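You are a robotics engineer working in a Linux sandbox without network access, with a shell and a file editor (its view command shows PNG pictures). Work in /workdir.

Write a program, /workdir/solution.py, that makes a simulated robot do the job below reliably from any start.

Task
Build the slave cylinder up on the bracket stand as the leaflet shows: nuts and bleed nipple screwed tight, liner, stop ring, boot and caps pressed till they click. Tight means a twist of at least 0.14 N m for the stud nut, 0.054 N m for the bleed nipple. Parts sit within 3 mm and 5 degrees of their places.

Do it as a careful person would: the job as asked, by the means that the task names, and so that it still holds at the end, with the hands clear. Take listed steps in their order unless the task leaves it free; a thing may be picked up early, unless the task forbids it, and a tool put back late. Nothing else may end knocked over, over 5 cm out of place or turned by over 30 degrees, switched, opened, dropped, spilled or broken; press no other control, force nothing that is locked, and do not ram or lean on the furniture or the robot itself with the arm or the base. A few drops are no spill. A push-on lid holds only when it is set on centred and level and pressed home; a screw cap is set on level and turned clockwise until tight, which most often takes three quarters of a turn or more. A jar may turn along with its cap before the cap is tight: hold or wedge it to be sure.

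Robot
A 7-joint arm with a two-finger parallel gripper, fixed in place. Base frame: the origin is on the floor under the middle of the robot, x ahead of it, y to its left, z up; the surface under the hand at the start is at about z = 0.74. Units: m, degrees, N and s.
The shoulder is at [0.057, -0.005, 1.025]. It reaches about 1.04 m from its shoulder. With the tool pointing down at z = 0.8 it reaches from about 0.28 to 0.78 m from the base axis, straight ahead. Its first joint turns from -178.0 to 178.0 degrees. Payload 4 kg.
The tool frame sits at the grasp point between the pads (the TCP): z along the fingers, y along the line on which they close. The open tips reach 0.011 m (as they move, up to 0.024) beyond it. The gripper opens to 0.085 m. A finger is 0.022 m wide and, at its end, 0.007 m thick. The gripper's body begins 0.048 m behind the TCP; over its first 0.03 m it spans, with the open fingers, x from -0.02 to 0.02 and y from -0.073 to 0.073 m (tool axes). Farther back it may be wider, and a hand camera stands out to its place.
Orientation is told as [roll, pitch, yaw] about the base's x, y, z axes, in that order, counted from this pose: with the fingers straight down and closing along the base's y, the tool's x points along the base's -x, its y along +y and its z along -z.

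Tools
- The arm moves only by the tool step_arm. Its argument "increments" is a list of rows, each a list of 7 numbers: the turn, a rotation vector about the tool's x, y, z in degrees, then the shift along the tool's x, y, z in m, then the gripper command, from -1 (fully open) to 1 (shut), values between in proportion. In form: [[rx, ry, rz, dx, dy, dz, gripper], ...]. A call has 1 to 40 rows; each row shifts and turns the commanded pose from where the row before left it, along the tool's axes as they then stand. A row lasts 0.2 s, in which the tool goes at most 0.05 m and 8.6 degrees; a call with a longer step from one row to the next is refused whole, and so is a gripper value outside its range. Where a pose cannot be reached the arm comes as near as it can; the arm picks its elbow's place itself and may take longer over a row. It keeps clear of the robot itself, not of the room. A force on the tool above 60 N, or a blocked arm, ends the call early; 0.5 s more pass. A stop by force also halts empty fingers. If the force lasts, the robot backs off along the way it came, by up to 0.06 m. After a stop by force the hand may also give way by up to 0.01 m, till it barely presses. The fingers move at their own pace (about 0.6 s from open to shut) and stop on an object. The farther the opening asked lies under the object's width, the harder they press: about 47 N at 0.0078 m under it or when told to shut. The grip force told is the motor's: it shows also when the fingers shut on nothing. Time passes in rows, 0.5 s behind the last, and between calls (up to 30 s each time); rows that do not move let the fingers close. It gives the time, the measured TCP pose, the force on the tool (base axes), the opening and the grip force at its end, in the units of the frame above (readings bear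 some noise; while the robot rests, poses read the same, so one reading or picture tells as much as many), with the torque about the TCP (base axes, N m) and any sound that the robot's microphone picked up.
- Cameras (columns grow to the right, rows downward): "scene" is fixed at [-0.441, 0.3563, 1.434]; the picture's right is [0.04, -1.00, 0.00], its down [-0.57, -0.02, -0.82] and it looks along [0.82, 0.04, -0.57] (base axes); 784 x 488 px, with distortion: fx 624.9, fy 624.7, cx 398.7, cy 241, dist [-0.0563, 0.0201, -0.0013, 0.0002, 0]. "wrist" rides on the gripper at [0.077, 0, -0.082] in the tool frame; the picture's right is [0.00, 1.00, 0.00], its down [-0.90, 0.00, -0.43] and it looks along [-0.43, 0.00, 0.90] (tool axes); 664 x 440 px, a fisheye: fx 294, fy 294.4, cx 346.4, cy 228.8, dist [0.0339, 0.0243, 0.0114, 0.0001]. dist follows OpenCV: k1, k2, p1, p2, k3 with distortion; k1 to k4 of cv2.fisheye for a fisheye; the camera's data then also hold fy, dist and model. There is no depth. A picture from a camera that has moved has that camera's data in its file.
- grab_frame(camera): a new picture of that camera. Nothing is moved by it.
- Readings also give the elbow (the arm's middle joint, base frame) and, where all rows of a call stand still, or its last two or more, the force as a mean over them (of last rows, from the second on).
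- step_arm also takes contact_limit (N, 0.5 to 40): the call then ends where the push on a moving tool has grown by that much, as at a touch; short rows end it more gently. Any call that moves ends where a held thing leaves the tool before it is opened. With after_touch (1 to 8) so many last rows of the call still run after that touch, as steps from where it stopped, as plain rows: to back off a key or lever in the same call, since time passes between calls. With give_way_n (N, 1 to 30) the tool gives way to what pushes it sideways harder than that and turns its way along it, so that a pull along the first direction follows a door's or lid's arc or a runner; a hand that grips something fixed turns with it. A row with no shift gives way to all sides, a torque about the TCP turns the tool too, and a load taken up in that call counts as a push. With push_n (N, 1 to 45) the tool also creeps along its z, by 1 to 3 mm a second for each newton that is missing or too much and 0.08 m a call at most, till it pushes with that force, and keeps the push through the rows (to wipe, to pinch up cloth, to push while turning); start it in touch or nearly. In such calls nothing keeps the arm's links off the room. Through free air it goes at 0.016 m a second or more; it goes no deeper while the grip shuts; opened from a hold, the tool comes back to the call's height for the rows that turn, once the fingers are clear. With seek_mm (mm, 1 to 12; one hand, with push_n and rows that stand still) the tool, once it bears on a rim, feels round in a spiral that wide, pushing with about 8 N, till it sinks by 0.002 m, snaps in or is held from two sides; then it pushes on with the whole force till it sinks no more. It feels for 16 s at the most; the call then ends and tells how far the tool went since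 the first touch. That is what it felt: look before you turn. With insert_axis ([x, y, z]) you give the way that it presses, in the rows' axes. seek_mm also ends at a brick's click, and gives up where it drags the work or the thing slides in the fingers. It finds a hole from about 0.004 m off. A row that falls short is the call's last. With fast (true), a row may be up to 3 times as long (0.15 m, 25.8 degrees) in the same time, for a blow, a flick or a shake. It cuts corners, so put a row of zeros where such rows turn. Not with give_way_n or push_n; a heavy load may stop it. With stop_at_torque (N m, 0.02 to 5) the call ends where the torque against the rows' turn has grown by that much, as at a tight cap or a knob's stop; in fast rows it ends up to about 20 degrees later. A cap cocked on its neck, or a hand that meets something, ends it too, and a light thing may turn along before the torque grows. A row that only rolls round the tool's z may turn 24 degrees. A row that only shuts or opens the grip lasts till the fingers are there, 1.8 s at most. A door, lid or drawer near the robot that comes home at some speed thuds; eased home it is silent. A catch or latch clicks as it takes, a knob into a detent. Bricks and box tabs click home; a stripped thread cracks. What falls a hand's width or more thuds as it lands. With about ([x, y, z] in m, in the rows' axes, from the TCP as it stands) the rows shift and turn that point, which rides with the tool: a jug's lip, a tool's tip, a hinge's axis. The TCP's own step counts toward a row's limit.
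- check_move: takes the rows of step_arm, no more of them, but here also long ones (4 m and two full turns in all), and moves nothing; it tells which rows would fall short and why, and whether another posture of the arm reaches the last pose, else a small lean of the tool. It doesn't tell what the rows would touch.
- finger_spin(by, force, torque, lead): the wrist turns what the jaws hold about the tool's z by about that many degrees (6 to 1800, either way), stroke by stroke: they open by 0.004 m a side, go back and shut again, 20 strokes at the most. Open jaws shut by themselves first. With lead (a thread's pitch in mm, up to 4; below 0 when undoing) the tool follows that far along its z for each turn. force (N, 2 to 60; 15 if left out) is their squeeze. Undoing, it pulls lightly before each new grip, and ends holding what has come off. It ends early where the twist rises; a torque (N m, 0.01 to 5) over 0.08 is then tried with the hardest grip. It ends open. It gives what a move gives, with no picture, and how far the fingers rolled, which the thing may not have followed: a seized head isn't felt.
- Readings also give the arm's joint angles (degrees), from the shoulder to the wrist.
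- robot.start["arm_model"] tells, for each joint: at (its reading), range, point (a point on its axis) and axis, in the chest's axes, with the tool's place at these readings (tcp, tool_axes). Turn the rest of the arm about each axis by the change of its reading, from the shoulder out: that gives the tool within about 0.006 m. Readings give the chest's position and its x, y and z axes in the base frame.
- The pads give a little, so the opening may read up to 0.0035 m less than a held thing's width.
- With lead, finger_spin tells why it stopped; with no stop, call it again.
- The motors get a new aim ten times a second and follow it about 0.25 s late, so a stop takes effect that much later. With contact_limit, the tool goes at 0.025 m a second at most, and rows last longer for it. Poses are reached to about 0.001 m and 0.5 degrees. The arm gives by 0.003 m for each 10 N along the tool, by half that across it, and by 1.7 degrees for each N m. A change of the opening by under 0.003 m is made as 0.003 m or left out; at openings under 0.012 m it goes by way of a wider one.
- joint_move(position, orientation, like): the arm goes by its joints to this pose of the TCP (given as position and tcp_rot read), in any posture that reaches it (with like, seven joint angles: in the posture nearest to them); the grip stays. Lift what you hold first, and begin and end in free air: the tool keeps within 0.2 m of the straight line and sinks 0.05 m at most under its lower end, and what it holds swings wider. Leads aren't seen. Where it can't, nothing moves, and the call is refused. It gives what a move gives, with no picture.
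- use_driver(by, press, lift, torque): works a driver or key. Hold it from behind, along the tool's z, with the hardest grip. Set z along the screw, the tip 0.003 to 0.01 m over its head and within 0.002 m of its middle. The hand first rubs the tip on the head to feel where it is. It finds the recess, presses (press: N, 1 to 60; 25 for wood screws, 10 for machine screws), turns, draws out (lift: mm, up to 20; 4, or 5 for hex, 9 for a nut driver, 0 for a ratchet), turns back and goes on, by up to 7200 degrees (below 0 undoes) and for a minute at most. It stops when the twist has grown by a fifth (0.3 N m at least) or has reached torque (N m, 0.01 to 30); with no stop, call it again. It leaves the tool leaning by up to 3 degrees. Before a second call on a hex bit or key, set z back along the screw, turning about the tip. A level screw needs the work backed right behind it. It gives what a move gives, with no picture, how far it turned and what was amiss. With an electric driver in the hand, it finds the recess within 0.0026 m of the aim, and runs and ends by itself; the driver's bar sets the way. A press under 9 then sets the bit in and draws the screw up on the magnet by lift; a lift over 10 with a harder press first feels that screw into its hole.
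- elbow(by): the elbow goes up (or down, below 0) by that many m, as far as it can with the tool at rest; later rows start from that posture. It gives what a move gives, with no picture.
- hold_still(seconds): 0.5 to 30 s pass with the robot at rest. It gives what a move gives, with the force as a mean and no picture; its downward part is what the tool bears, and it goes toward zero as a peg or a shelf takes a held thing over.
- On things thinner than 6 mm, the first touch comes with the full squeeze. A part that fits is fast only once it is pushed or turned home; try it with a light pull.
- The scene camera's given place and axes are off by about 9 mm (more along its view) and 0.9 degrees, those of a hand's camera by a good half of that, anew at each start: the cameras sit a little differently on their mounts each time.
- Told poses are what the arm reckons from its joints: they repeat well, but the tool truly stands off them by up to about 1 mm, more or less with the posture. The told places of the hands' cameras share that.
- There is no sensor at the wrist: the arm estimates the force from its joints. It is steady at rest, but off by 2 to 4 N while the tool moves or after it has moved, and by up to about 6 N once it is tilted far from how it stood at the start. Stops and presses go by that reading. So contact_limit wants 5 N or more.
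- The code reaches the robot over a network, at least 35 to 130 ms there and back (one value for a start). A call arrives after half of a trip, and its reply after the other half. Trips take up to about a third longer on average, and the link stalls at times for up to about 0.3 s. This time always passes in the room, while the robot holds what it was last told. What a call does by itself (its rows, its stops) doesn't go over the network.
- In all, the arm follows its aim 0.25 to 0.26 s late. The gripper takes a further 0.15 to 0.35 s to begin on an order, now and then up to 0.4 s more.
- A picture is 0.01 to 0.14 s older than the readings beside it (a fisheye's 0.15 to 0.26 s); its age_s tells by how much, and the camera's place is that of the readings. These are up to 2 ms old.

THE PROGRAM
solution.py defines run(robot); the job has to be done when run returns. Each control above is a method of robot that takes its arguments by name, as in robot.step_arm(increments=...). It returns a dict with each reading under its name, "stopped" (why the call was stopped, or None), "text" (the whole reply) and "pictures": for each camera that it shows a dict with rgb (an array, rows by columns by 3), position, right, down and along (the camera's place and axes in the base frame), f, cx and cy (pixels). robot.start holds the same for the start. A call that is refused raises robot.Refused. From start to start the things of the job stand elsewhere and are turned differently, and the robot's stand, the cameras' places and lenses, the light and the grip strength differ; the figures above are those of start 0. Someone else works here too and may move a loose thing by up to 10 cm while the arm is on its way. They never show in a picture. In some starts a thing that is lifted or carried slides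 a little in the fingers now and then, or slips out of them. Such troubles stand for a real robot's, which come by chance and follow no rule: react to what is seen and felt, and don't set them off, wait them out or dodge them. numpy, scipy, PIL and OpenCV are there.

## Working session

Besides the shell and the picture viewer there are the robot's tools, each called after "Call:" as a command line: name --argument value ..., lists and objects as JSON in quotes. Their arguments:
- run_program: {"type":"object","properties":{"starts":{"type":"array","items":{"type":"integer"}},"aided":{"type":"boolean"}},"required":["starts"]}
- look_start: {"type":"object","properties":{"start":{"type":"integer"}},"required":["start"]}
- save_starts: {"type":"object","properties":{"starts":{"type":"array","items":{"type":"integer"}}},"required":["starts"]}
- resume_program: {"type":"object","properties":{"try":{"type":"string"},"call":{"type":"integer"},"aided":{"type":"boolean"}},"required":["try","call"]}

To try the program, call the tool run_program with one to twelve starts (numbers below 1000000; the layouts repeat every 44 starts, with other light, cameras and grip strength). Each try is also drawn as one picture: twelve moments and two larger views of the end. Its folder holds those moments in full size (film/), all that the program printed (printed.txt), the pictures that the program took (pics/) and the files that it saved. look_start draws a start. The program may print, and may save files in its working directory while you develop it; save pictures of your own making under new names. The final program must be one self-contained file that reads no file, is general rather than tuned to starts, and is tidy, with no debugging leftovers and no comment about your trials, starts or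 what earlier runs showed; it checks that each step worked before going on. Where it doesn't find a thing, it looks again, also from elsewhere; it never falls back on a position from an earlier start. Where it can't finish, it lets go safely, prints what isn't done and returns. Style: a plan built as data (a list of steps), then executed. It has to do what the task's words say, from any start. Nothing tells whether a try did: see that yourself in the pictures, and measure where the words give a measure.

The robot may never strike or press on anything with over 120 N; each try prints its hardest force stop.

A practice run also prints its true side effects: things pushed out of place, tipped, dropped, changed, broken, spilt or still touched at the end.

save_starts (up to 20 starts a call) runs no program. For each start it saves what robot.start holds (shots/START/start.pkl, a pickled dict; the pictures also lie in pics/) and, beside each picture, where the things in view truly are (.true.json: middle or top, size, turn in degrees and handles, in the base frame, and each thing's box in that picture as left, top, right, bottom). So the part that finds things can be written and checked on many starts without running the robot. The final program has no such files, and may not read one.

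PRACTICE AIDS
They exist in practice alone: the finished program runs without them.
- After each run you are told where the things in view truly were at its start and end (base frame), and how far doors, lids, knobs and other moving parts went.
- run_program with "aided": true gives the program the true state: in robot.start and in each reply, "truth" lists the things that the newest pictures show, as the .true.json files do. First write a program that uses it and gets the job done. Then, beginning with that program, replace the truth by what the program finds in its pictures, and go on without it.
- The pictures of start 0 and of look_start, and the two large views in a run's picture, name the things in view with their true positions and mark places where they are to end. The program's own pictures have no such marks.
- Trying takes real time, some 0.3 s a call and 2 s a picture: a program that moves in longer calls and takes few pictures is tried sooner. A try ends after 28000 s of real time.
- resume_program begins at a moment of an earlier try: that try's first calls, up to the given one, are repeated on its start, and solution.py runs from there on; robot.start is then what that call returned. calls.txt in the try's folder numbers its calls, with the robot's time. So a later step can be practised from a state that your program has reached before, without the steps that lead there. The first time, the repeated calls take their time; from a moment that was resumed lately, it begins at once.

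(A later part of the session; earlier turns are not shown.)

```bash
cd /workdir; cat src/f_room.py src/g_find.py src/h_kinds.py
```

```text
# ---------------------------------------------------------------- room for the hand

def prism(frame, x, y, top, radius=0., half_x=0., half_y=0., slope=0.):
    """An upright obstacle with a rounded box for its plan; with slope, its top rises from the table along y."""
    return (*frame((x, y, top)), *unit(frame.x[:2]), radius, half_x, half_y, slope)


def slab(frame, x0, x1, y0, y1, top):
    return prism(frame, (x0 + x1) / 2, (y0 + y1) / 2, top, 0, (x1 - x0) / 2, (y1 - y0) / 2)


def distances(points, prisms):
    """How far each point lies beside and above each prism."""
    x, y, top, cos, sin, radius, half_x, half_y, slope = np.asarray(prisms, np.float32).T[:, :, None]
    px, py, pz = np.asarray(points, np.float32).reshape(-1, 3).T
    along, across = (px - x) * cos + (py - y) * sin, (py - y) * cos - (px - x) * sin
    a, b = abs(along) - half_x, abs(across) - half_y
    beside = np.hypot(np.maximum(a, 0), np.maximum(b, 0)) + np.minimum(np.maximum(a, b), 0) - radius
    above = pz - top
    if slope.any():
        on_slope = (pz - BOARD_LEVEL + BOARD_THICKNESS - slope * (across + half_y)) / np.hypot(1, slope)
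        above = np.where(slope > 0, np.maximum(above, on_slope), above)
    return beside, above


@functools.lru_cache(60)
def hand_balls(gap):
    """Points on the hand's faces, and the margin that each needs for the spaces between them."""
    points, margins = [], []
    for number, block in enumerate(hand_blocks(gap)):
        spacing, margin = (3.5, 0) if number in (0, 1, 4, 5) else (7, 1) if number < 9 else (14, 6)
        cube = block.reshape(2, 2, 2, 3)
        counts = [math.ceil(norm(np.diff(cube, axis=k)).max() / spacing) + 1 for k in range(3)]
        shares = np.stack(np.meshgrid(*(np.linspace(0, 1, n) for n in counts)), -1).reshape(-1, 3)
        shares = shares[((shares == 0) | (shares == 1)).any(1)]
        points.append(np.einsum('na,nb,nc,abcd->nd', *(np.c_[1 - s, s] for s in shares.T), cube))
        margins.append(np.full(len(shares), margin))
    return np.vstack(points), np.concatenate(margins)


def nearness(tool, gap, prisms, load, reach):
    """For the hand's points and the prisms within reach of them: how far each point is beside and above each prism.

    load is what the hand holds, as points in the tool frame.
    """
    points, margins = hand_balls(round(gap))
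    if load is not None:
        points, margins = np.vstack([points, load]), np.r_[margins, np.ones(len(load))]
    points, prisms = tool(points), np.asarray(prisms)
    for low, high in ((-np.inf, 20), (20, 125), (125, np.inf)):
        near = points[:, 2] - margins < BOARD_LEVEL + high + reach
        if near.any():
            middle = points[near].mean(0)
            around = distances(middle, prisms)[0][:, 0] < norm(points[near] - middle).max() + margins.max() + reach
            group = prisms[around & (prisms[:, 2] > BOARD_LEVEL + low) & (prisms[:, 2] <= BOARD_LEVEL + high)]
            if len(group):
                yield np.array(distances(points[near], group)) - margins[near]


def clearance(tool, gap, prisms, load=None, enough=25.):
    """The least distance of the hand from the prisms."""
    return min([enough] + [pair.max(0).min() for pair in nearness(tool, gap, prisms, load, enough)])


def lift_needed(tool, gap, prisms, load=None, margin=.9):
    """How far the hand has to go up to clear the prisms by this margin."""
    return max([0] + [((margin - above) * (beside < margin)).max() for beside, above in nearness(tool, gap, prisms, load, margin)])


def between(start, end, share):
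    spin = Rotation.from_matrix(end.R @ start.R.T).as_rotvec(degrees=True)
    return start.nudged(share * np.r_[end.t - start.t, spin])


def raised(pose, height):
    """The pose lifted to at least this height, and drawn toward or away from the shoulder to stay in reach."""
    lifted = pose + Z * max(0, height - pose.t[2])
    outward = unit((pose.t - WRIST_TO_TCP * pose.z - SHOULDER) * (1, 1, 0))
    for shift in (0, -15, 15, -30, 30, -50, 50, -75, 75, -110, 110):
        if posture(lifted + outward * shift) is not None:
            return lifted + outward * shift
    return None


def board_prisms(board):
    """The bench, the wall beside it, the board and the holders on it, and the spanner."""
    return [slab(board, -900, 900, -900, 900, -BOARD_THICKNESS), slab(board, 660, 900, -900, 900, 900),
            slab(board, *BOARD, 0),
            *(prism(board, x, 35, 7.7, 0, 4.5, 29) for x in (-333, -277)), prism(board, -305, 35, 7.7, 0, 28, 10),
            *(prism(board, x, y, 7.7, 6) for x in (-315, -265) for y in (-65, -120)),
            prism(board, -185, -80, 25, 24), prism(board, -240, -180, 25, 18), prism(board, -240, -180, 121, 10, 35),
            prism(board, 219, -110, 10, 11), prism(board, 219, 43, 12, 7.5), prism(board, 355, 45, 15, 11)]


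def stand_prisms(stand):
    """The stand with its bracket, bolt heads and studs."""
    return [slab(stand, *STAND_BASE, STAND_BASE_TOP), prism(stand, *BIG_BORE, 51),
            prism(stand, 52, -3, BRACKET_TOP, 54, 39), prism(stand, -77, 20, 74, 14), prism(stand, -2, 50, 74, 14),
            *(prism(stand, SMALL_BORE[0] + x, SMALL_BORE[1], STUD_TOP, 4) for x in STUDS)]


def locate_leaflet(views, board):
    """The prism of the leaflet, which leans back from a foot line behind the board."""
    box, pixel = (-560, 620, 90, 300), 3
    table, white, shown = board(grid(box, pixel) - Z * BOARD_THICKNESS), 0, 0
    for view in views:
        colours, seen = plan_view(view, view.tones, table)
        white, shown = white + seen * ((colours[..., 1] > .15) & (colours[..., 1] + colours[..., 2] > .1)), shown + seen
    sheet = cv2.morphologyEx((white > .6 * shown).astype(np.uint8), cv2.MORPH_CLOSE, np.ones((5, 9)))
    count, labels, stats, _ = cv2.connectedComponentsWithStats(sheet)
    if count < 2:
        return slab(board, -560, 620, 300, 500, 240)
    sheet = labels == 1 + stats[1:, cv2.CC_STAT_AREA].argmax()
    columns = np.flatnonzero(sheet.any(0))
    front = np.c_[columns, sheet.argmax(0)[columns]] * pixel + box[::2]
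    best = None
    for yaw in np.arange(-30, 30.1, .5):
        along, across = (front @ turn(Z * yaw)[:2, :2]).T
        foot = np.percentile(across, 5)
        on_line = abs(across - foot) < 4
        if best is None or on_line.sum() > best[0]:
            best = on_line.sum(), yaw, foot, along[across < foot + 25]
    _, yaw, foot, along = best
    return prism(board * Pose(R=turn(Z * yaw)), (along.min() + along.max()) / 2, foot + 97, 240, 0, np.ptp(along) / 2 + 12, 100, 1.5)


# ---------------------------------------------------------------- finding the parts

@dataclass
class Sighting:
    """A part's pose as fitted to pictures: score sums the evidence, quality is its mean, lead is over other attitudes."""
    pose: Pose
    attitude: str
    score: float = 0.
    quality: float = 0.
    lead: float = 0.


FREEDOM = {'standing': moves(0, 1, 5), 'lying': lambda pose: np.vstack([moves(0, 1, 5)(pose), [0, 0, 0, *pose.z]]),
           'leaning': moves(0, 1, 2, 3, 4, 5)}


def rate(shape, views, pose, shifts=np.zeros((1, 3))):
    """The evidence of the views for the shape at this pose after each shift, and the edge points in sight."""
    score = count = 0
    for view in views:
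        points, tangents = shape.outline(pose.local(view.pose.t))
        evidence, seen = view.support(pose(points), tangents @ pose.R.T, shifts)
        score, count = score + evidence, count + seen
    return score, count


def colour_peaks(kind, views, board, count):
    """The places where the views show most of a patch of the part's colour and size: (place, how much)."""
    box, pixel = (-480, 560, -280, 190), 2.5
    places = grid(box, pixel)
    x, y = places[..., 0], places[..., 1]
    places[..., 2] = kind.patch[2] - BOARD_THICKNESS * ((x < BOARD[0]) | (x > BOARD[1]) | (y < BOARD[2]) | (y > BOARD[3]))
    places, like, weight = board(places), 0, .3
    tone = vec(*kind.tone[:2]) * (1, .45)
    for view in views:
        tones, shown = plan_view(view, view.tones, places)
        shown = shown * np.minimum(1, (300 / norm(places - view.pose.t)) ** 4)
        off = norm(tones[..., :2] * (1, .45) - tone) / norm(tone)
        like = like + shown * np.exp(-3 * off ** 2) * (tones[..., 2] > kind.tone[2]) * (tones[..., 2] < kind.tone[3])
        weight = weight + shown
    inner, outer, _ = kind.patch
    radius = norm(grid((-outer - 10, outer + 11, -outer - 10, outer + 11), pixel))
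    patch, rest = (radius >= inner) & (radius <= outer), (radius < inner - 4) | ((radius > outer + 4) & (radius < outer + 10))
    response = cv2.filter2D(like / weight, -1, patch / patch.sum() - rest / rest.sum())
    peaks = []
    for _ in range(count):
        peak = places[np.unravel_index(response.argmax(), response.shape)]
        if response.max() > .05:
            peaks.append((peak, response.max()))
        response[norm(places - peak) < 10 + outer / 2] = 0
    return peaks


def attitudes(kind, place, reach, board, supports):
    """The ways in which a part may rest within reach of this place: (attitude, pose)."""
    shape = kind.shape
    beside, above = (column[:, 0] for column in distances(place * (1, 1, 0), supports))
    near = beside < reach
    covered = max(-above[beside < -shape.radius - 8])
    levels = {round(level, 1) for level in -above[near] if covered - .1 < level < BOARD_LEVEL + BRACKET_TOP + 1}
    ends = (0, 180) if kind.ends else (0,)
    ways = [('standing', level, tilt, X) for level in levels for tilt in ends]
    if kind.rolls:
        ways += [('lying', level, 90, heading(a)) for level in levels for a in range(0, 180 * len(ends), 15)]
    ways += [('leaning', level, tilt, heading(a)) for level in levels for tilt in kind.rocks for a in range(0, 360, 30)]
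    u, v, _ = board.local(place)
    edges = ((BOARD[0] - u, -board.x), (u - BOARD[1], board.x), (BOARD[2] - v, -board.y), (v - BOARD[3], board.y))
    for beyond, outward in edges:
        if -8 < beyond < shape.radius + 8 and kind.leans:
            ways += [('leaning', BOARD_LEVEL - BOARD_THICKNESS, tilt - end, outward) for tilt in kind.leans for end in ends]
    for attitude, level, tilt, toward in ways:
        tipped = turn(np.cross(Z, toward) * tilt) @ axes(Z, toward)
        height = level - (shape.hull @ tipped[2]).min()
        for spin in kind.spins if attitude != 'lying' or shape.wire else (90,):
            yield attitude, Pose((*place[:2], height), tipped @ turn(Z * spin))


def refine(shape, views, attitude, pose):
    pose = fit_pose(views, shape.outline, pose, FREEDOM[attitude], (3, 2, 2))
    score, count = rate(shape, views, pose)
    return Sighting(pose, attitude, score[0], score[0] / max(count, 25))


def examine(kind, views, place, reach, board, supports):
    """The best of all ways in which the part may rest within reach of this place."""
    pixel = min(norm(view.pose.t - place) for view in views) / 200
    shifts, trials = grid((-reach, reach + .1, -reach, reach + .1), pixel).reshape(-1, 3), []
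    for attitude, pose in attitudes(kind, place, reach, board, supports):
        scores, _ = rate(kind.shape, views, pose, shifts)
        trials.append((scores.max(), attitude, pose + shifts[scores.argmax()]))
    trials.sort(key=lambda trial: -trial[0])

    def alike(first, second):
        apart = angle(first.x, second.x) if kind.keyed else angle(first.z, second.z)
        return (apart if kind.ends or kind.keyed else min(apart, 180 - apart)) < 35

    others = [trial for trial in trials if not alike(trial[2], trials[0][2])]
    fits = [refine(kind.shape, views, attitude, pose) for _, attitude, pose in trials[:5] + others[:3]]
    best = max(fits, key=lambda fit: fit.score - (3 + .08 * abs(fit.score)) * (fit.attitude == 'leaning'))
    best.lead = best.score - max([fit.score for fit in fits if not alike(fit.pose, best.pose)], default=-99)
    return best


# ---------------------------------------------------------------- the parts

ALL_ROUND, SLOPES, FLATS = range(0, 360, 10), (24, 36, 48, 60), range(0, 360, 60)
GENTLE, FIRM = 3., 9.


@dataclass
class Grip:
    """A part is gripped between two heights above its foot, across its width, the jaws sent squeeze under that.

    spins: the turns about its axis, from closing along its y, at which the jaws may close.
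    """
    zone: tuple
    width: float
    squeeze: float = FIRM
    spins: tuple = ALL_ROUND


@dataclass(eq=False)
class Kind:
    """What a part looks like, how it may rest and how it is gripped.

    tone: its redness and blueness and its least and most brightness, against the board.
    patch: the inner and outer radius and the height of what shows that colour.
    ends: its two ends differ. rolls: it may lie on its side. leans: tilts at which it may lean on the board's edge.
    rocks: a tilt at which it rests on its own rim. spins: the turns about its axis that look different.
    plain: the least quality of a sighting. keyed: it fits one way round only. blocks: its prisms as it stands upright.
    """
    name: str
    shape: Shape
    grip: Grip
    tone: tuple
    patch: tuple
    ends: bool = False
    rolls: bool = False
    leans: tuple = ()
    rocks: tuple = ()
    spins: tuple = (0,)
    plain: float = .2
    count: int = 1
    keyed: bool = False
    blocks: tuple = ()


def tube(height, inner, outer):
    return Shape(height, [(inner, 0), (outer, 0), (outer, height), (inner, height)])


STEEL, RUBBER = (-.16, .23, -.45, 2), (-.15, .26, -3, -.3)
BOSS = vec(0, -33, 70.4)

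GASKET = Kind('gasket', Shape(1.6, lines=joined([flange(1.6), circle(Z * 1.6, 19.7, 50)])),
              Grip((0, 1.6), 50.5, 2.5, (-15, -8, 0, 8, 15, 165, 172, 180, 188, 195)),
              (-.53, .09, -.5, 2), (19, 26, 9), spins=range(0, 360, 3), keyed=True, blocks=((0, 0, 1.6, 25.3), (2, 0, 1.6, 13, 38)))
LINER = Kind('liner', tube(16, 35.6, 40), Grip((6, 16), 79.6), STEEL, (35, 40, 15), leans=(9, 14, 19))
BARREL = Kind('barrel',
              Shape(82.4, [(0, 0), (18.2, 0), (18.2, 82.4), (15.1, 82.4), (15.1, 74.4), (12.8, 74.4), (12.8, 6), (0, 6)],
                    joined([flange(59.2), circle(BOSS, 8.5, 22), circle(BOSS, 5, 14),
                            *(line(vec(x, 28, 65), vec(x, 48, 65), 10) for x in (-4, 4))]), core=(25, 52, 59)),
              Grip((68, 82), 37, FIRM, (70, 80, 90, 100, 110, 250, 260, 270, 280, 290)),
              (-.17, .12, -.6, 2), (12, 26, 66), spins=range(0, 360, 3), plain=.03, keyed=True,
              blocks=((0, 0, 82.4, 18.2), (0, 0, 59.2, 25), (2, 0, 59.2, 14, 38), (0, -27, 70.4, 8.5, 0, 6), (0, 33, 71, 7, 0, 10)))
WASHER = Kind('washer', tube(2.5, 4.5, 9.5), Grip((0, 2.5), 19), (-.13, -.08, -.3, 2), (0, 9, 9), count=2)
NUT = Kind('nut', Shape(6.4, lines=joined([hexagon(13, 0, 6.4), circle(Z * 6.4, 4, 14)]), core=(6.5, 0, 6.4)),
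           Grip((0, 6.4), 13, FIRM, FLATS), (-.12, .2, -.7, 2), (0, 7, 12), rolls=True, spins=range(0, 60, 10), count=2, plain=.05)
SPRING = Kind('spring', Shape(34, lines=helix(10.8, (.8, 2.4, 9.7, 17, 24.3, 31.6, 33.2)), wire=.7), Grip((14, 34), 23.5, GENTLE),
              (-.09, .14, -1.2, 2), (0, 13, 17), rolls=True, spins=FLATS, plain=.0)
SEAL = Kind('cup seal', Shape(10, [(0, 4), (9.8, 4), (10.5, 0), (12.1, 0), (12, 4.7), (11.6, 10), (0, 10)]), Grip((1, 10), 24, GENTLE),
            RUBBER, (0, 12, 8), ends=True, rolls=True, leans=SLOPES, plain=.08)
PISTON = Kind('piston', Shape(26, [(0, 0), (11.9, 0), (12.4, .6), (12.4, 7), (10.8, 7), (10.8, 15.1), (12.4, 15.1), (12.4, 26),
                                   (6.9, 26), (4.5, 20), (4.5, 14), (0, 14)]), Grip((15, 26), 24.6),
              STEEL, (0, 12, 22), ends=True, rolls=True, leans=SLOPES, plain=.1)
RING = Kind('stop ring', tube(8, 7.7, 14.7), Grip((0, 8), 29.2), (.03, -.52, -1.2, 2), (0, 14, 8), rolls=True, leans=SLOPES)
NIPPLE = Kind('bleed nipple',
              Shape(28, [(0, 0), (3, 0), (4.5, 2), (4.5, 9.4), (0, 9.4), (0, 18.8), (2.4, 18.8), (2.4, 22.4), (3.3, 24),
                         (3.3, 26.2), (1.8, 28), (0, 28)], hexagon(11.8, 9.4, 18.8), core=(5.9, 9.4, 18.8)),
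              Grip((10, 18.5), 13, FIRM, range(0, 360, 30)), (-.1, -.2, -.9, 2), (0, 8, 8), ends=True, rolls=True, spins=(0, 30), plain=.0,
              blocks=((0, 0, 18.8, 6.5), (0, 0, 28, 3.3)))
CAP = Kind('red cap', Shape(12, [(0, 9), (4.1, 9), (4.1, 0), (6.2, 0), (6.2, 9.9), (4.6, 12), (0, 12)]), Grip((1, 10), 12.5, GENTLE),
           (.85, .18, -2.5, 2), (0, 7, 8), ends=True, rolls=True, leans=SLOPES, rocks=(135,))
ROD = Kind('rod', Shape(74, [(0, 0), (3.9, 0), (3.9, 74), (0, 74)]), Grip((54, 74), 8), (-.13, .17, -.45, 2), (0, 4, 73), plain=.0)
BOOT = Kind('boot', Shape(36, [(18.5, 0), (21.9, 0), (21.9, 10.1), (21.1, 13.4), (19.5, 16.4), (17, 22.2), (13.4, 29), (7.9, 32.2),
                               (7.9, 36), (4.1, 36), (4.1, 30), (18.5, 10)]), Grip((1, 10), 43.8, GENTLE),
            RUBBER, (0, 21, 14), ends=True, leans=(14, 24, 34))
TIP = Kind('blue tip', Shape(16, [(0, 10), (4.1, 10), (4.1, 0), (7.4, 0), (7.8, 11.8), (6.6, 15), (0, 16)]), Grip((2, 12), 15.5, GENTLE),
           (-.66, .72, -1.5, 2), (0, 8, 10), ends=True, rolls=True, leans=SLOPES, rocks=(134, 170))
PLAINEST_FIRST = (GASKET, LINER, BARREL, BOOT, RING, CAP, TIP, PISTON, SEAL, WASHER, SPRING, ROD, NIPPLE, NUT)
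```

```bash
cd /workdir; cat src/i_cell.py src/j_grasp.py
```

```text
# ---------------------------------------------------------------- getting about and looking

CAMERA = vec(78, 0, -82)
SURVEY = ((-210, -60, 220, 180), (-210, -60, 220, 90), (60, -40, 170, 90),
          (300, -20, 220, 90), (400, -60, 220, 0), (300, -130, 220, -50))
SURVEY_AGAIN = ((-300, -110, 170, 130), (-130, -140, 170, 0), (-60, 20, 190, 180), (110, 20, 190, 0), (60, -170, 170, 180),
                (260, -150, 150, 180), (420, -150, 150, 90), (400, 20, 150, 90))
LOOKS = np.array([turn(heading(way) * tilt) @ axes(-Z, heading(side)) for side in range(0, 360, 15)
                  for tilt, ways in ((0, 1), (12, 8), (24, 12), (36, 12)) for way in range(0, 360, 360 // ways)])


@dataclass(eq=False)
class Part:
    """A part: where it was last seen, where something else was taken for it, and its place on the stand once it is there."""
    kind: Kind
    seen: Sighting = None
    mistaken: list = field(default_factory=list)
    seat: Pose = None

    def prisms(self):
        pose, shape = self.seen.pose, self.kind.shape
        foot = pose * Pose(-Z * shape.height / 2)
        if self.kind.blocks and pose.z[2] > .9:
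            return [prism(foot, *block) for block in self.kind.blocks]
        rise = abs(pose.z[2])
        run = math.sqrt(max(0, 1 - rise ** 2))
        frame = Pose(pose.t, axes(Z, pose.z + 1e-6 * X))
        top = shape.height / 2 * rise + shape.radius * run
        return [prism(frame, 0, 0, top, shape.radius * rise, shape.height / 2 * run, shape.radius * (1 - rise))]


class Cell:
    """The robot at the bench, with what it has seen of the bench."""

    def __init__(self, robot):
        self.arm = Arm(robot)
        self.mount, self.wood = Pose(), 0
        self.board = self.stand = self.leaflet = self.load = None
        self.parts = [Part(kind) for kind in PLAINEST_FIRST for _ in range(kind.count)]

    def supports(self):
        return board_prisms(self.board) + stand_prisms(self.stand)

    def prisms(self, *without):
        parts = [part for part in self.parts if part.seen and part not in without]
        return self.supports() + [self.leaflet] + [p for part in parts for p in part.prisms()]

    def look(self):
        view = View(self.arm.picture(), self.arm.pose, self.arm.gap, self.mount)
        view.board, view.wood = self.board, self.wood
        return view

    def go(self, *goals, **options):
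        """Moves through the goals. An empty hand goes on where the robot takes a thing that it touched for lost."""
        arm = self.arm
        if not arm.move(*goals, **options) and self.load is None and 'left the tool' in arm.stopped:
            arm.move(goals[-1], **options)
        if arm.stopped:
            raise Trouble(f'a move was stopped: {arm.stopped}')

    def travel(self, goal, opening=None):
        """Goes to a pose in free air by the lowest way that clears everything."""
        arm, prisms, start = self.arm, self.prisms(), self.arm.aim
        opening = arm.opening if opening is None else opening
        gap = max(arm.gap, opening)

        def clear(poses, gap, margin):
            return all(clearance(pose, gap, prisms, self.load) > margin for pose in poses)

        def straight(low, high, gap):
            count = math.ceil(max(norm(high.t - low.t) / 8, angle(high.x, low.x) / 4, angle(high.z, low.z) / 3, 1))
            margin = min(4, clearance(low, gap, prisms, self.load) - .5)
            return clear((between(low, high, (k + 1) / count) for k in range(count)), gap, margin)

        if norm(goal.t - start.t) < 70 and max(angle(goal.x, start.x), angle(goal.z, start.z)) < 20 and straight(start, goal, gap):
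            return self.go(opening, goal, still=2)
        for height in BOARD_LEVEL + vec(0, 75, 110, 145, 180, 220, 270, 330):
            up, over = raised(start, height), raised(goal, height)
            if up is None or over is None:
                continue
            first, last = posture(up), posture(over)
            count = math.ceil((abs(last - first) / (2, 2, 3, 3, 5, 5, 10)).max()) + 2
            if (clear(map(tool_pose, np.linspace(first, last, count)), gap, 18)
                    and straight(start, up, arm.gap) and straight(goal, over, opening if self.load is None else gap)):
                if norm(up.t - start.t) > 1:
                    self.go(up)
                if not arm.swing(over):
                    raise Trouble(f'a move was stopped: {arm.stopped}')
                return self.go(opening, goal, still=2)
        raise Trouble('there is no clear way')

    def viewpoint(self, target, side=None, standoff=55., past=()):
        """A tool pose that shows the target from near, the camera toward side if that is given."""
        options, prisms, screens = [], self.prisms(), self.prisms(*past)
        tilts = np.degrees(np.arccos(np.minimum(1, -LOOKS[:, 2, 2])))
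        toward = unit(LOOKS @ (CAMERA - Z * standoff))
        costs = tilts / 25 + np.arccos(np.clip(LOOKS[:, :, 0] @ self.arm.aim.x, -1, 1)) / 3
        if side is not None:
            costs += 5 * np.arccos(np.clip(toward @ unit(side), -1, 1))
        for farther in (0, 20, 45, 80, 130, 200):
            options += [(cost + farther / 25, R, standoff + farther) for cost, R in zip(costs, LOOKS)]
        for _, R, distance in sorted(options, key=lambda option: option[0]):
            pose = Pose(target - R[:, 2] * distance, R)
            sight = target + unit(pose(CAMERA) - target) * np.arange(14, 140, 7)[:, None]
            if (posture(pose) is not None and np.maximum(*distances(sight, screens)).min() > 0
                    and clearance(pose, WIDE, prisms, self.load) > 12):
                return pose
        raise Trouble('there is no place to look from')

    def look_down(self, frame, x, y, height, side):
        """A picture from high above a place of the frame, the camera toward side."""
        pose = raised(Pose(frame((x, y, height)), axes(-Z, frame.R @ heading(side))), 0)
        if pose is None:
            pose = raised(Pose(frame((x, y, height)), axes(-Z, frame.R @ heading(side / 2))), 0)
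        if self.leaflet:
            self.travel(pose, WIDE)
        elif self.arm.swing(pose):
            self.go(WIDE, pose)
        else:
            raise Trouble(f'a move was stopped: {self.arm.stopped}')
        return self.look()

    def survey(self):
        """Finds the stand, then calibrates the camera on board and stand, and returns the views."""
        arm = self.arm
        stand, _ = locate_stand(View(arm.reply['pictures']['wrist'], arm.pose, arm.gap, self.mount))
        for attempt in range(6):
            side = min((0, 180), key=lambda b: angle(stand.R @ heading(b), arm.pose.x))
            view = self.look_down(stand, 30, -60, 280, side)
            expected, (stand, share) = stand, locate_stand(view)
            if share > .15 and norm(stand.t - expected.t) < 40:
                break
            if share < .1:
                stand = Pose((*heading(50 - 50 * (attempt % 3))[:2] * 550, BOARD_LEVEL), turn(Z * (-40 - 50 * (attempt % 3))))
        else:
            raise Trouble('the stand is not to be seen')
        views = [view] + [self.look_down(stand, *place) for place in SURVEY]
        self.mount, self.board, self.stand = calibrate(views, self.mount, None, stand)
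        if min(match(views, board_edges, self.board), match(views, stand_edges, self.stand)) < .45:
            raise Trouble('board and stand do not fit their outlines')
        self.wood = wood_colour(views, self.board)
        for view in views:
            view.board, view.wood = self.board, self.wood
        self.leaflet = locate_leaflet(views, self.board)
        return views

    def search(self, part, views):
        """The best sighting of the part in the views, at a place that no other part takes."""
        kind, found = part.kind, []
        taken = [p for other in self.parts if other is not part and other.seen for p in other.prisms()] + [self.leaflet]
        peaks = [(peak, likeness) for peak, likeness in colour_peaks(kind, views, self.board, 6)
                 if np.maximum(*distances(peak - 3 * Z, taken)).min() > -1
                 and not any(norm((peak - place)[:2]) < 15 for place in part.mistaken)]
        for reach, (peak, likeness) in [(10, peak) for peak in peaks] + [(10 + kind.shape.height / 3, peak) for peak in peaks[:1]]:
            showing = sorted((view for view in views if view.sees(peak)), key=lambda view: norm(view.pose.t - peak))
            seen = showing and examine(kind, showing[:3], peak, reach, self.board, self.supports())
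            if seen and seen.quality > kind.plain - .1:
                found.append((seen.quality + 2 * likeness, seen))
                if seen.quality > 2 * kind.plain + .05:
                    break
        return max(found, key=lambda pair: pair[0], default=(0, None))[1]

    def find(self, part):
        """Looks for a part: around its last place, then all over the bench from two sets of viewpoints."""
        rounds = [SURVEY, SURVEY_AGAIN]
        if part.seen:
            x, y, _ = self.board.local(part.seen.pose.t)
            rounds.insert(0, [(x, min(y, 0), 150, side) for side in (0, 90, 180)])
        part.seen = None
        for places in rounds:
            views = [self.look_down(self.board, *place) for place in places]
            part.seen = self.search(part, views)
            if part.seen:
                return
        raise Trouble(f'the {part.kind.name} is not to be seen')

    def inspect(self, part):
        """Looks at a part from near, and from more sides till it is plain how it rests. False if it is not there."""
        kind, views = part.kind, []
        along = unit(part.seen.pose.z * (1, 1, 0) + 1e-3 * self.arm.aim.x)
        first = None if part.seen.attitude == 'standing' else along + Z
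        for side in (first, Z - along, np.cross(along, Z) + Z / 2, np.cross(Z, along) + Z / 2):
            top = part.seen.pose.t + Z * max(0, kind.shape.height / 2 - 15)
            self.travel(self.viewpoint(top, side, 45, past=[part]), WIDE)
            views.append(self.look())
            seen = examine(kind, views, part.seen.pose.t, 6, self.board, self.supports())
            if seen.quality < kind.plain:
                if len(views) > 1:
                    return False
                continue
            part.seen = seen
            if seen.lead > 12 and (seen.attitude == 'standing' or len(views) > 1):
                break
        return seen.quality >= kind.plain

    def locate(self, part):
        """Makes sure where a part is and how it rests."""
        for _ in range(4):
            if part.seen:
                if self.inspect(part):
                    return
                part.mistaken.append(part.seen.pose.t)
            self.find(part)
        raise Trouble(f'the {part.kind.name} is not to be made out')


# ---------------------------------------------------------------- choosing a grasp

HOVER = 16.


@dataclass
class Goal:
    """Where a part is to go: poses that will do, and the least and most height above them at which it may be let go."""
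    poses: list
    drop: tuple


@dataclass
class Grasp:
    """A way to take a part to a goal: the tool's pose in the part's frame, and the part's pose where it is let go."""
    cost: float
    hold: Pose
    opening: float
    release: Pose


def spun(degrees):
    return Pose(R=turn(Z * degrees))


def tilt(pose):
    """How far the fingers point away from straight down."""
    return angle(pose.z, -Z)


@functools.cache
def holds(kind, lean):
    """The tool poses in a part's frame, leaning so far about its y, with enough of it between the pads: (cost, pose)."""
    grip, found = kind.grip, []
    tip, length = tip_reach(grip.width), grip.zone[1] - grip.zone[0]
    zone = Z * (np.linspace(*grip.zone, 31)[:, None] - kind.shape.height / 2)
    R = turn(Y * lean) @ FINGERS_DOWN
    depths = np.arange(2.5 - length / 2, length / 2 + 4.6, max(.7, length / 10))
    for aside, depth in itertools.product((0, -3, 3, -6, 6, -8, 8), depths):
        hold = Pose(zone.mean(0) - R @ (aside, 0, tip - depth), R)
        x, _, z = hold.local(zone).T
        share = np.clip(np.minimum(11 - abs(x), tip - z) / 3.5, 0, 1).mean()
        if share > .24:
            found.append((3 * (1 - share) + abs(aside) / 8 + abs(depth) / 40, hold))
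    return found


def strain(tool, rise):
    """What it costs the arm to stand at this pose and that much above it; None where it cannot."""
    postures = [posture(tool), posture(tool + Z * rise)]
    if all(q is not None for q in postures):
        return max(max(0, 45 - q[3]) / 10 + max(0, abs(q[6]) - 120) / 60 + max(0, q[5] - 100) / 10 for q in postures)


def taking(part, tool, fixed, loose):
    """What it costs to bring the hand round a part at this pose, and the opening for that; None where it cannot be done."""
    grip = part.kind.grip
    if clearance(tool, grip.width, fixed, enough=1) < .9:
        return None
    for spare in (12, 8, 5):
        opening = min(WIDE, grip.width + spare)
        room = clearance(tool, opening, loose, enough=7)
        if room > 1.5 + spare / 4 and clearance(tool, opening, fixed + part.prisms(), enough=1) > .9:
            return (7 - room) / 4 + (12 - spare) / 6, opening


def letting_go(kind, hold, places, drop, prisms):
    """The least cost of letting a part go over one of the places, (cost, pose), and its pose then; or None."""
    (least, most), best, failures = drop, None, 0
    for cost, pose in places:
        if failures > 7 or (best and cost > best[0] - .3):
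            break
        tool = pose * hold + Z * least
        lift = lift_needed(tool, min(WIDE, kind.grip.width + 6), prisms)
        if lift <= most - least:
            lift = max(lift, lift_needed(tool, kind.grip.width, prisms))
        cost += lift / (most - least + 1)
        if lift <= most - least and (best is None or cost < best[0]):
            best = cost, pose + Z * (least + lift)
        else:
            failures += 1
    return best


def choose_grasp(part, goal, fixed, loose):
    """The best grasp that takes a part from where it rests to the goal, or None."""
    kind, pose, options = part.kind, part.seen.pose, []
    floor = pose(kind.shape.hull)[:, 2].min() - 7
    tips = vec(*[(x, y * kind.grip.width / 2, tip_reach(kind.grip.width)) for x in (-11, 11) for y in (-1, 1)])

    @functools.cache
    def places(lean, keyed):
        tools = [(place, place * spun(keyed) * holds(kind, lean)[0][1]) for place in goal.poses]
        costs = [(strain(tool, goal.drop[1] + HOVER + 20), tilt(tool), place) for place, tool in tools if tilt(tool) < 95]
        return sorted(((cost + (lean / 35) ** 2, place) for cost, lean, place in costs if cost is not None), key=lambda pair: pair[0])

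    @functools.cache
    def release(lean, keyed, hold):
        return letting_go(kind, spun(keyed) * hold, places(lean, keyed), goal.drop, fixed + loose)

    for lean, spin in itertools.product(range(-170, 181, 10), kind.grip.spins):
        turned, keyed = pose * spun(spin), spin * kind.keyed
        tool = turned * holds(kind, lean)[0][1]
        cost = strain(tool, HOVER + kind.shape.height) if tilt(tool) < 66 and places(lean, keyed) else None
        if cost is not None:
            cost += (tilt(tool) / 30) ** 2 + 2 * abs(tool.y[2]) + places(lean, keyed)[0][0]
            options += [(cost + more, lean, spin, hold) for more, hold in holds(kind, lean) if turned(hold(tips))[:, 2].min() > floor]
    best, patience = None, 150
    for cost, lean, spin, hold in sorted(options, key=lambda option: option[0]):
        if best and (cost > best.cost - .3 or patience < 0):
            break
        keyed = spin * kind.keyed
        if release(lean, keyed, hold):
            effort, place = release(lean, keyed, hold)
            cost += effort - places(lean, keyed)[0][0]
            if best is None or cost < best.cost - .3:
                patience -= best is not None
                take = taking(part, pose * spun(spin) * hold, fixed, loose)
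                if take and (best is None or cost + take[0] < best.cost):
                    best = Grasp(cost + take[0], spun(spin) * hold, take[1], place * spun(keyed - spin))
    return best
```

```bash
cd /workdir; cat src/k_work.py src/l_plan.py; cat dev/hook.py dev/r1.py dev/mk.sh dev/L dev/d3.py dev/d2.py
```

```text
# ---------------------------------------------------------------- handling the parts

class Fitter(Cell):
    """The robot as it takes the parts, sets them in and fastens them."""

    def lower(self, goal, step=1.):
        """Goes slowly to a pose till something is in the way; tells how far short of it the hand stays."""
        arm = self.arm
        for _ in range(3):
            before = arm.pose.t
            if arm.move(goal, step=step, contact_limit=5):
                return 0
            if 'force' not in arm.stopped:
                raise Trouble(f'a move was stopped: {arm.stopped}')
            if norm(arm.pose.t - before) < 1:
                break
        return norm(goal.t - arm.pose.t)

    def work_in(self, goal, slack):
        """Lowers the held part; where it bears on a rim, feels round for the opening. Tells how far short it stays."""
        arm = self.arm
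        short = self.lower(goal)
        for _ in range(3):
            if short <= slack:
                break
            arm.move(still=5, push_n=5, seek_mm=3, insert_axis=(-Z @ arm.aim.R).tolist())
            arm.aim = arm.pose
            short = arm.pose.t[2] - goal.t[2]
        return short

    def holding(self, part):
        return self.arm.squeeze > 2.5 and -4.5 < self.arm.gap - part.kind.grip.width < 2.5

    def grasp_for(self, part, goal):
        loose = [other for other in self.parts if other.seen and not other.seat and other is not part]
        return choose_grasp(part, goal, self.prisms(part, *loose), [p for other in loose for p in other.prisms()] + [self.leaflet])

    def take(self, part, grasp):
        """Hovers over a part, looks once more from there, grips it and lifts it."""
        kind, pose = part.kind, part.seen.pose
        rise = Z * (lift_needed(pose * grasp.hold, kind.grip.width - 4, part.prisms()) + HOVER)
        self.travel(pose * grasp.hold + rise, grasp.opening)
        view = self.look()
        pose = fit_pose([view], kind.shape.outline, pose, moves(0, 1, 5))
        score, count = rate(kind.shape, [view], pose)
        if score[0] < (kind.plain - .1) * count or norm(pose.t - part.seen.pose.t) > 3:
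            raise Trouble(f'the {kind.name} is no longer where it was')
        tool = pose * grasp.hold
        self.go(tool + rise)
        if self.lower(tool, 2) > 1.5:
            raise Trouble(f'something is in the way of the {kind.name}')
        self.go(max(0, kind.grip.width - kind.grip.squeeze), still=1)
        if not self.holding(part):
            raise Trouble(f'the {kind.name} is not gripped')
        self.load = grasp.hold.local(kind.shape.hull[::3])
        self.go(tool + rise, step=15)

    def gauge(self, view, guide):
        """Refits the stand, with all that is on it, and then the guiding part to a view."""
        stand = fit_pose([view], stand_edges, self.stand, moves(0, 1, 2, 5), (6, 3, 2, 2))
        if match([view], stand_edges, stand) < .25 or abs(stand.t[2] - self.board.t[2]) > 2.5:
            raise Trouble('the stand is no longer where it was')
        for part in self.parts:
            if part.seat:
                part.seen.pose = stand * self.stand.inverse() * part.seen.pose
        self.stand = stand
        if guide:
            guide.seen.pose = fit_pose([view], guide.kind.shape.outline, guide.seen.pose, moves(0, 1, 5), (3, 2, 2))

    def frame(self, guide):
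        """The frame in which places on the stand count: the stand's own, moved as far as the guiding part is off its seat."""
        return guide.seen.pose * guide.seat.inverse() if guide else self.stand

    def set_down(self, part, grasp, slack, guide=None, on_stand=False):
        """Carries the held part to where it is let go, lowers it to within slack of that, and lets go."""
        kind, arm, pose = part.kind, self.arm, grasp.release
        part.seen = None
        rise = Z * (lift_needed(pose * grasp.hold, arm.gap, self.prisms(), self.load) + 10)
        self.travel(pose * grasp.hold + rise)
        view = self.look()
        if not self.holding(part):
            raise Trouble(f'the {kind.name} slipped out')
        if on_stand:
            before = self.frame(guide)
            self.gauge(view, guide)
            pose = self.frame(guide) * before.inverse() * pose
        tool = pose * grasp.hold
        self.go(tool + (rise - Z * 6), still=3)
        short = self.work_in(tool, slack) if on_stand else self.lower(tool)
        if short > slack:
            raise Trouble(f'the {kind.name} does not go in')
        self.load, part.seen = None, Sighting(pose + Z * short, 'standing')
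        self.go(min(WIDE, kind.grip.width + 6))
        self.go(arm.aim + Z * (lift_needed(arm.aim, kind.grip.width - 4, part.prisms()) + 8), step=15)

    def spare_places(self, part, attitude):
        """A goal on the free stretch of the board before the stand, where the part stands upright or lies on its side."""
        shape, prisms = part.kind.shape, [p for other in self.parts if other.seen and other is not part for p in other.prisms()]
        spots = [self.board((x, y, 0)) for y in (-140, -175) for x in (150, 90, 30, -30)]
        spot = max(spots, key=lambda place: min(70, distances(place, prisms)[0].min()))
        tipped = np.eye(3) if attitude == 'standing' else turn(Y * 90)
        height = -(shape.hull @ tipped[2]).min()
        rolls = (0,) if attitude == 'standing' else (0, 180)
        return Goal([Pose(spot + Z * height, turn(Z * a) @ tipped) * spun(roll) for a in range(0, 360, 20) for roll in rolls], (.2, 1.5))

    def lay_anew(self, part):
        """Sets a part down again, upright if that can be done and else on its side."""
        for attitude in ('standing', 'lying'):
            grasp = self.grasp_for(part, self.spare_places(part, attitude))
            if grasp:
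                self.take(part, grasp)
                self.set_down(part, grasp, 3)
                part.seen.attitude = attitude
                return
        raise Trouble(f'the {part.kind.name} cannot be gripped where it is')

    def upright(self, place, gap, spins, *without):
        """The easiest pose with the fingers straight down and their tips at a place, closing at one of these turns on the stand."""
        prisms, options = self.prisms(*without), []
        for spin in spins:
            tool = Pose(place + Z * tip_reach(gap), self.stand.R @ turn(Z * spin) @ FINGERS_DOWN)
            cost = strain(tool, 30)
            if cost is not None and clearance(tool + Z, gap, prisms, enough=1) > 0:
                options.append((cost + angle(tool.x, self.arm.aim.x) / 180, tool))
        if not options:
            raise Trouble('there is no room for the hand')
        return min(options, key=lambda option: option[0])[1]

    def press(self, part, gap, spins=range(0, 360, 15)):
        """Presses a part home with the finger tips this far apart, ever harder till it clicks."""
        arm, shape = self.arm, part.kind.shape
        home = vec(*part.seen.pose.t[:2], (self.stand * part.seat).t[2] + shape.height / 2)
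        tool = self.upright(home, gap, spins, part)
        above = Pose(vec(*home[:2], max(part.seen.pose.t[2] + shape.height / 2, home[2]) + 14 + tip_reach(gap)), tool.R)
        self.travel(above, gap)
        resting = arm.force
        self.lower(tool)
        for _ in range(35):
            push = arm.force - resting
            if arm.heard or push[2] > 50 or arm.pose.t[2] < tool.t[2] - 4:
                break
            aside = push[:2] - np.clip(push[:2], -2, 2)
            arm.move(arm.aim + vec(*.15 * aside, -2), still=1)
        clicked = arm.heard
        self.go(above)
        if not clicked:
            raise Trouble(f'the {part.kind.name} does not click')

    def screw(self, part, stroke, tips, travel, pitch, torque):
        """Runs a part down its thread in strokes about its axis, then tightens it."""
        arm, grip = self.arm, part.kind.grip
        shut, wide = grip.width - 4, grip.width + 6
        seat = self.stand * part.seat
        foot = vec(*part.seen.pose.t[:2], seat.t[2] - part.kind.shape.height / 2)
        start = self.upright(foot + Z * (tips + travel), grip.width, (stroke / 2, 180 + stroke / 2), part)
        if norm(start.t - arm.aim.t) > 5 or angle(start.x, arm.aim.x) > 3:
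            self.travel(start + Z * 14, wide)
        self.go(wide)
        if self.lower(start) > 2:
            raise Trouble(f'something is in the way of the {part.kind.name}')
        strokes = travel / pitch * 360 / stroke
        for done in range(0, math.ceil(strokes) + 20, 5):
            levels = [start + -Z * travel * min(1, (done + k) / strokes) for k in range(5)]
            self.go(*(goal for level in levels for goal in (wide, level, shut, level * spun(stroke))))
            if done + 5 > strokes - 6:
                self.go(wide, levels[-1] * spun(stroke / 4))
                arm.read(arm.robot.finger_spin(by=stroke / 2, lead=pitch, torque=torque))
                arm.aim, arm.opening = arm.pose, arm.gap
                if 'torque' in (arm.stopped or ''):
                    return self.go(wide, arm.aim + Z * 25)
        raise Trouble(f'the {part.kind.name} does not get tight')

    def fit(self, step):
        part = next(part for part in self.parts if part.kind is step.kind and not part.seat)
        guide = next((other for other in self.parts if other.kind is step.guide), None)
        seat = Pose(vec(*step.place) + Z * part.kind.shape.height / 2)
        for _ in range(4):
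            self.locate(part)
            goal = Goal([self.frame(guide) * seat * spun(spin) for spin in step.spins], step.drop)
            grasp = self.grasp_for(part, goal)
            if grasp:
                break
            self.lay_anew(part)
        self.take(part, grasp)
        self.set_down(part, grasp, goal.poses[0].t[2] + step.drop[1] + .7 - grasp.release.t[2], guide, on_stand=True)
        part.seat = seat
        if not step.fasten:
            part.seen.pose = Pose((self.frame(guide) * seat).t, part.seen.pose.R)
        else:
            step.fasten(self, part)
            part.seen.pose = Pose((self.frame(guide) * seat).t, part.seen.pose.R)


# ---------------------------------------------------------------- the plan

@dataclass
class Step:
    """Fitting a part.

    place: where its foot ends, in the stand's frame. drop: how far above that it may be let go, at least and at most.
    guide: the fitted part that it goes in or on. spins: the turns about its axis that will do. fasten: what is then done to it.
    """
    kind: Kind
    place: tuple
    drop: tuple
    guide: Kind = None
    spins: tuple = range(0, 360, 15)
    fasten: callable = None


def bore(height, x=0., y=0.):
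    return SMALL_BORE[0] + x, SMALL_BORE[1] + y, height


def pressed(gap):
    return functools.partial(Fitter.press, gap=gap)


def screwed(**how):
    return functools.partial(Fitter.screw, **how)


PLAN = [
    Step(GASKET, bore(BRACKET_TOP), (.5, 9), spins=(0,)),
    Step(LINER, (*BIG_BORE[:2], 52.2), (1, 8), fasten=pressed(65)),
    Step(BARREL, bore(17.2), (-.5, 1.5), spins=(0,)),
    *(Step(WASHER, bore(76.4, x), (.3, 8)) for x in STUDS),
    *(Step(NUT, bore(78.9, x), (6, 8), spins=(30, 210), fasten=screwed(stroke=60, tips=1.6, travel=6.6, pitch=1.25, torque=.2))
      for x in STUDS),
    Step(SPRING, bore(23.2), (35, 72), BARREL),
    Step(SEAL, bore(57), (25, 41), BARREL),
    Step(PISTON, bore(66.6), (1, 29), BARREL),
    Step(RING, bore(91.6), (1.5, 6), BARREL, fasten=pressed(0)),
    Step(NIPPLE, bore(78.3, y=BOSS[1]), (3, 8), BARREL),
    Step(CAP, bore(96.5, y=BOSS[1]), (1, 5), NIPPLE, fasten=pressed(0)),
    Step(ROD, bore(80), (0, 4), BARREL),
    Step(BOOT, bore(91), (1, 5), BARREL, fasten=pressed(10.5)),
    Step(TIP, bore(144), (1, 6), ROD, fasten=pressed(0)),
]


def run(robot):
    fitter = Fitter(robot)
    views = fitter.survey()
    for part in fitter.parts:
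        part.seen = fitter.search(part, views)
    for step in PLAN:
        fitter.fit(step)

# ---- dev hook: records pictures and a log
import pickle as _pk, time as _tm, traceback as _tb, copy as _cp
np.set_printoptions(suppress=True,linewidth=200,precision=1)
_TAG=['']; _C=[None]; _N=[0]; _PIC=[0]
_TRUE={'gasket':'flange gasket','liner':'steel liner','barrel':'cylinder barrel','washer':'thick washer','nut':'stud nut','spring':'return spring','cup seal':'cup seal','piston':'cylinder piston','stop ring':'brass stop ring','bleed nipple':'bleed nipple','red cap':'red dust cap','rod':'clutch rod','boot':'rubber boot','blue tip':'blue rod tip'}
def _log(*a):
    with open('log.txt','a') as f: print('%4d %6.0f'%(_N[0],_C[0].arm.reply['t'] if _C[0] else 0),*a,file=f)
def _tip(c):
    a=c.arm; return 'tip %s tilt %.0f gap %.1f sq %.0f F %s %s %s'%(c.stand.local(a.pose((0,0,tip_reach(a.gap)))) if c.stand else '',tilt(a.pose),a.gap,a.squeeze,a.force,(a.stopped or '')[12:40],a.heard)
def _truth(c,kind):
    return ['%s %s %s'%(c.stand.local(vec(*t['centre'])*1000),t['tilt'],t['yaw']) for t in (getattr(c,'truth',None) or []) if t['name']==_TRUE[kind.name]]
_init=Cell.__init__
def _init2(self,robot):
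    class P:
        Refused=robot.Refused; start=robot.start
        def __getattr__(s,n):
            f=getattr(robot,n)
            def g(**k):
                _N[0]+=1; r=f(**k)
                if n!='grab_frame' and (r.get('heard') or (r.get('stopped') and 'changed by as much' not in r['stopped'])): _log('   !',n,r.get('stopped'),r.get('heard'))
                return r
            return g
    _init(self,P()); _C[0]=self
Cell.__init__=_init2
_look=Cell.look
def _look2(self):
    r=self.arm.robot.grab_frame(camera='wrist'); p=dict(r['pictures']['wrist'])
    self.arm.picture=lambda: r['pictures']['wrist']
    v=_look(self); p['rgb']=cv2.imencode('.png',p['rgb'])[1]
    st=dict(mount=(self.mount.t,self.mount.R),wood=self.wood,board=self.board and (self.board.t,self.board.R),stand=self.stand and (self.stand.t,self.stand.R),parts=[(q.kind.name,q.seen and (q.seen.pose.t,q.seen.pose.R,q.seen.attitude),q.seat and q.seat.t) for q in self.parts],hold=_G[0] and (_G[0][0].kind.name,_G[0][1].hold.t,_G[0][1].hold.R))
    with open('data.pkl','ab') as f: _pk.dump(dict(name=_TAG[0],pic=p,t=self.arm.pose.t,R=self.arm.pose.R,gap=self.arm.gap,truth=r.get('truth'),q=self.arm.joints,time=self.arm.reply['t'],state=st,call=_N[0]),f)
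    self.truth=r.get('truth'); _PIC[0]+=1
    return v
Cell.look=_look2
def _save(c):
    pp=lambda p:p and (p.t,p.R)
    _pk.dump(dict(mount=pp(c.mount),board=pp(c.board),stand=pp(c.stand),leaflet=c.leaflet,wood=c.wood,aim=pp(c.arm.aim),opening=c.arm.opening,parts=[(q.seen and (pp(q.seen.pose),q.seen.attitude),pp(q.seat)) for q in c.parts]),open('state%04d.pkl'%_N[0],'wb'))
def _restore(robot,path):
    d=_pk.load(open(path,'rb')); P=lambda p:p and Pose(*p); c=Fitter(robot); _N[0]=int(path[-8:-4])
    c.mount,c.board,c.stand,c.leaflet,c.wood,c.arm.aim,c.arm.opening=P(d['mount']),P(d['board']),P(d['stand']),d['leaflet'],d['wood'],P(d['aim']),d['opening']
    for q,(s,seat) in zip(c.parts,d['parts']): q.seen,q.seat=s and Sighting(P(s[0]),s[1]),P(seat)
    return c
def _wrap(name,info=None):
    f=getattr(Fitter,name)
    def g(self,*a,**k):
        part=a[0] if a and hasattr(a[0],'kind') else None; old=_TAG[0]
        if part: _TAG[0]=f'{name} {part.kind.name}'
        t0=_tm.process_time()
        try: r=f(self,*a,**k)
        except Trouble as e:
            if not getattr(e,'told',0): _log('TROUBLE',_TAG[0],e,'|',_tip(self),'pic',_PIC[0]-1,_truth(self,part.kind) if part else ''); e.told=1
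            raise
        finally: _TAG[0]=old
        _log(name,part.kind.name if part else '',info(self,r,*a) if info else _tip(self),'cpu %.0f'%(_tm.process_time()-t0),'pic',_PIC[0]-1)
        if name in('fit','survey'): _save(self)
        return r
    setattr(Fitter,name,g)
def _seen(c,r,part,*a):
    s=part.seen
    return '%s %s %s tilt %.0f q %.2f lead %.0f true %s'%(r,s.attitude,c.stand.local(s.pose.t),angle(s.pose.z,Z),s.quality,s.lead,_truth(c,part.kind)) if s else 'none'
_G=[None]
def _inhand(c):
    part,g=_G[0]; exp=c.arm.pose*g.hold.inverse(); T=[t for t in (c.truth or []) if t['name']==_TRUE[part.kind.name]]
    if not T: return ''
    t=min(T,key=lambda t:norm(vec(*t['centre'])*1000-exp.t)); d=(vec(*t['centre'])*1000-exp.t)
    return '%s tilt %s/%.0f%s'%(d@c.arm.pose.R,t['tilt'],angle(exp.z,Z),' SLID' if norm(d)>2.5 and part.kind not in(GASKET,BARREL) else '')
def _gr(c,g,part,goal):
    if g: _G[0]=part,g
    return 'cost %.1f tilt %.0f->%.0f open %.0f drop %.1f'%(g.cost,tilt(part.seen.pose*g.hold),tilt(g.release*g.hold),g.opening,g.release.t[2]-goal.poses[0].t[2]) if g else None
for _n,_i in dict(survey=lambda *a:'',find=_seen,inspect=_seen,grasp_for=_gr,take=None,set_down=None,press=None,screw=None,fit=lambda *a:'',check=_seen,sits=_seen,regauge=None,in_hand=None,
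    work_in=lambda c,r,*a:'short %.1f '%r+_tip(c),lower=lambda c,r,*a:'short %.1f '%r+_tip(c),gauge=lambda c,r,v,g:'stand %s match %.2f guide %s INHAND %s'%(c.board.local(c.stand.t),match([v],stand_edges,c.stand),g and c.stand.local(g.seen.pose.t)-g.seat.t,_inhand(c))).items():
    if hasattr(Fitter,_n): _wrap(_n,_i)
def run(robot):
    f=Fitter(robot); views=f.survey()
    for part in f.parts: part.seen=f.search(part,views)
    _save(f)
    try:
        for step in PLAN[:12]:
            f.fit(step)
            part=[p for p in f.parts if p.kind is step.kind and p.seat][-1]
            _TAG[0]='after '+part.kind.name
            f.travel(f.viewpoint(vec(*part.seen.pose.t[:2],max(part.seen.pose.t[2],852 if step.guide else 0)),Z+.01*f.arm.aim.x if step.guide else None,45,past=[p for p in f.parts if p.seat]),WIDE); f.look()
            _log('AFTER',part.kind.name,_truth(f,part.kind)); _save(f)
    except Trouble as e: print('gave up',e)
#!/bin/bash
# mk.sh extra.py : src/a..  + extra -> solution.py
cd /workdir; cat "$@" > solution.py; python3 -c "import ast;ast.parse(open('solution.py').read())"
#!/bin/bash
# L run [n] : tail of the log
for r in ${1//,/ }; do echo "== $r"; grep -v -E '^ *[0-9]+ +[0-9]+ (fit) ' /workdir/runs/$r/log.txt | sed -E 's/ +/ /g; s/cpu [0-9]+ //' | cut -c1-${3:-170} | tail -${2:-12}; done
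from lib import *
KN={k.name:k for k in PLAINEST_FIRST}
PP=lambda p:p and Pose(*p[:2])
def recs(run):
    f=open(glob.glob(f'/workdir/runs/{run}*/data.pkl')[0] if not os.path.exists(f'/workdir/runs/{run}/data.pkl') else f'/workdir/runs/{run}/data.pkl','rb'); E=[]
    while f.peek(1): E.append(pickle.load(f))
    return E
def view(e,mount=None):
    p=dict(e['pic']); p['rgb']=cv2.imdecode(p['rgb'],1); s=e['state']
    v=View(p,Pose(e['t'],e['R']),e['gap'],mount or PP(s['mount'])); v.board,v.wood=PP(s['board']),s['wood']; v.truth=e['truth']; v.stand=PP(s['stand']); return v
def over(e,k=1):
    v=view(e); im=v.rgb.clip(0,255).astype(np.uint8).copy(); im=cv2.resize(im,None,fx=k,fy=k,interpolation=cv2.INTER_CUBIC); pr=lambda P:(v.project(P)+.5)*k-.5
    if v.stand:
        for o,p in ((stand_edges,v.stand),(board_edges,v.board)): dots(im,pr(p(o(p.local(v.pose.t))[0])),(0,255,0),.7)
    for n,s,seat in e['state']['parts']:
        if s: p=PP(s); P=p(KN[n].shape.outline(p.local(v.pose.t))[0]); dots(im,pr(P[v.sees(P)]),(255,0,255),.6)
    cv2.putText(im,e['name'],(5,15),0,.5,(255,255,0),1); return im
def sheet(ims,cols,path='/workdir/pics/t.png'):
    ims=ims+[ims[0]*0]*(-len(ims)%cols); cv2.imwrite(path,np.vstack([np.hstack(ims[i:i+cols]) for i in range(0,len(ims),cols)])[...,::-1])
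if __name__=='__main__':
    ims=[]
    for a in sys.argv[1:]:
        r,ks=a.split(':'); E=recs(r); ims+=[over(E[int(k)]) for k in ks.split(',')]
    sheet(ims,min(3 if len(ims)>4 else 2,len(ims)))
from lib import *
KN={k.name:k for k in PLAINEST_FIRST}
def ds(s,run='020'):
    d=f'/workdir/runs/{run}_start{s}'
    m,b,st=[Pose(t,R) for t,R in pickle.load(open(d+'/cal.pkl','rb'))]
    D=load(d); sv=[e for e in D if e[0]=='']
    V=[View(p,t,g,m) for _,p,t,g,_ in sv[-7:]]; w=wood_colour(V,b)
    def mk(e):
        v=View(e[1],e[2],e[3],m); v.board,v.wood=b,w; v.truth=e[4]; return v
    for v in V: v.board,v.wood=b,w
    return V,b,st,[e for e in D if e[0]],mk
def tcentre(v,kind,near):
    c=[vec(*t['centre'])*1000 for t in v.truth if t['name']==TRUE[kind.name]]
    return min(c,key=lambda p:norm(p-near)) if c else None
```

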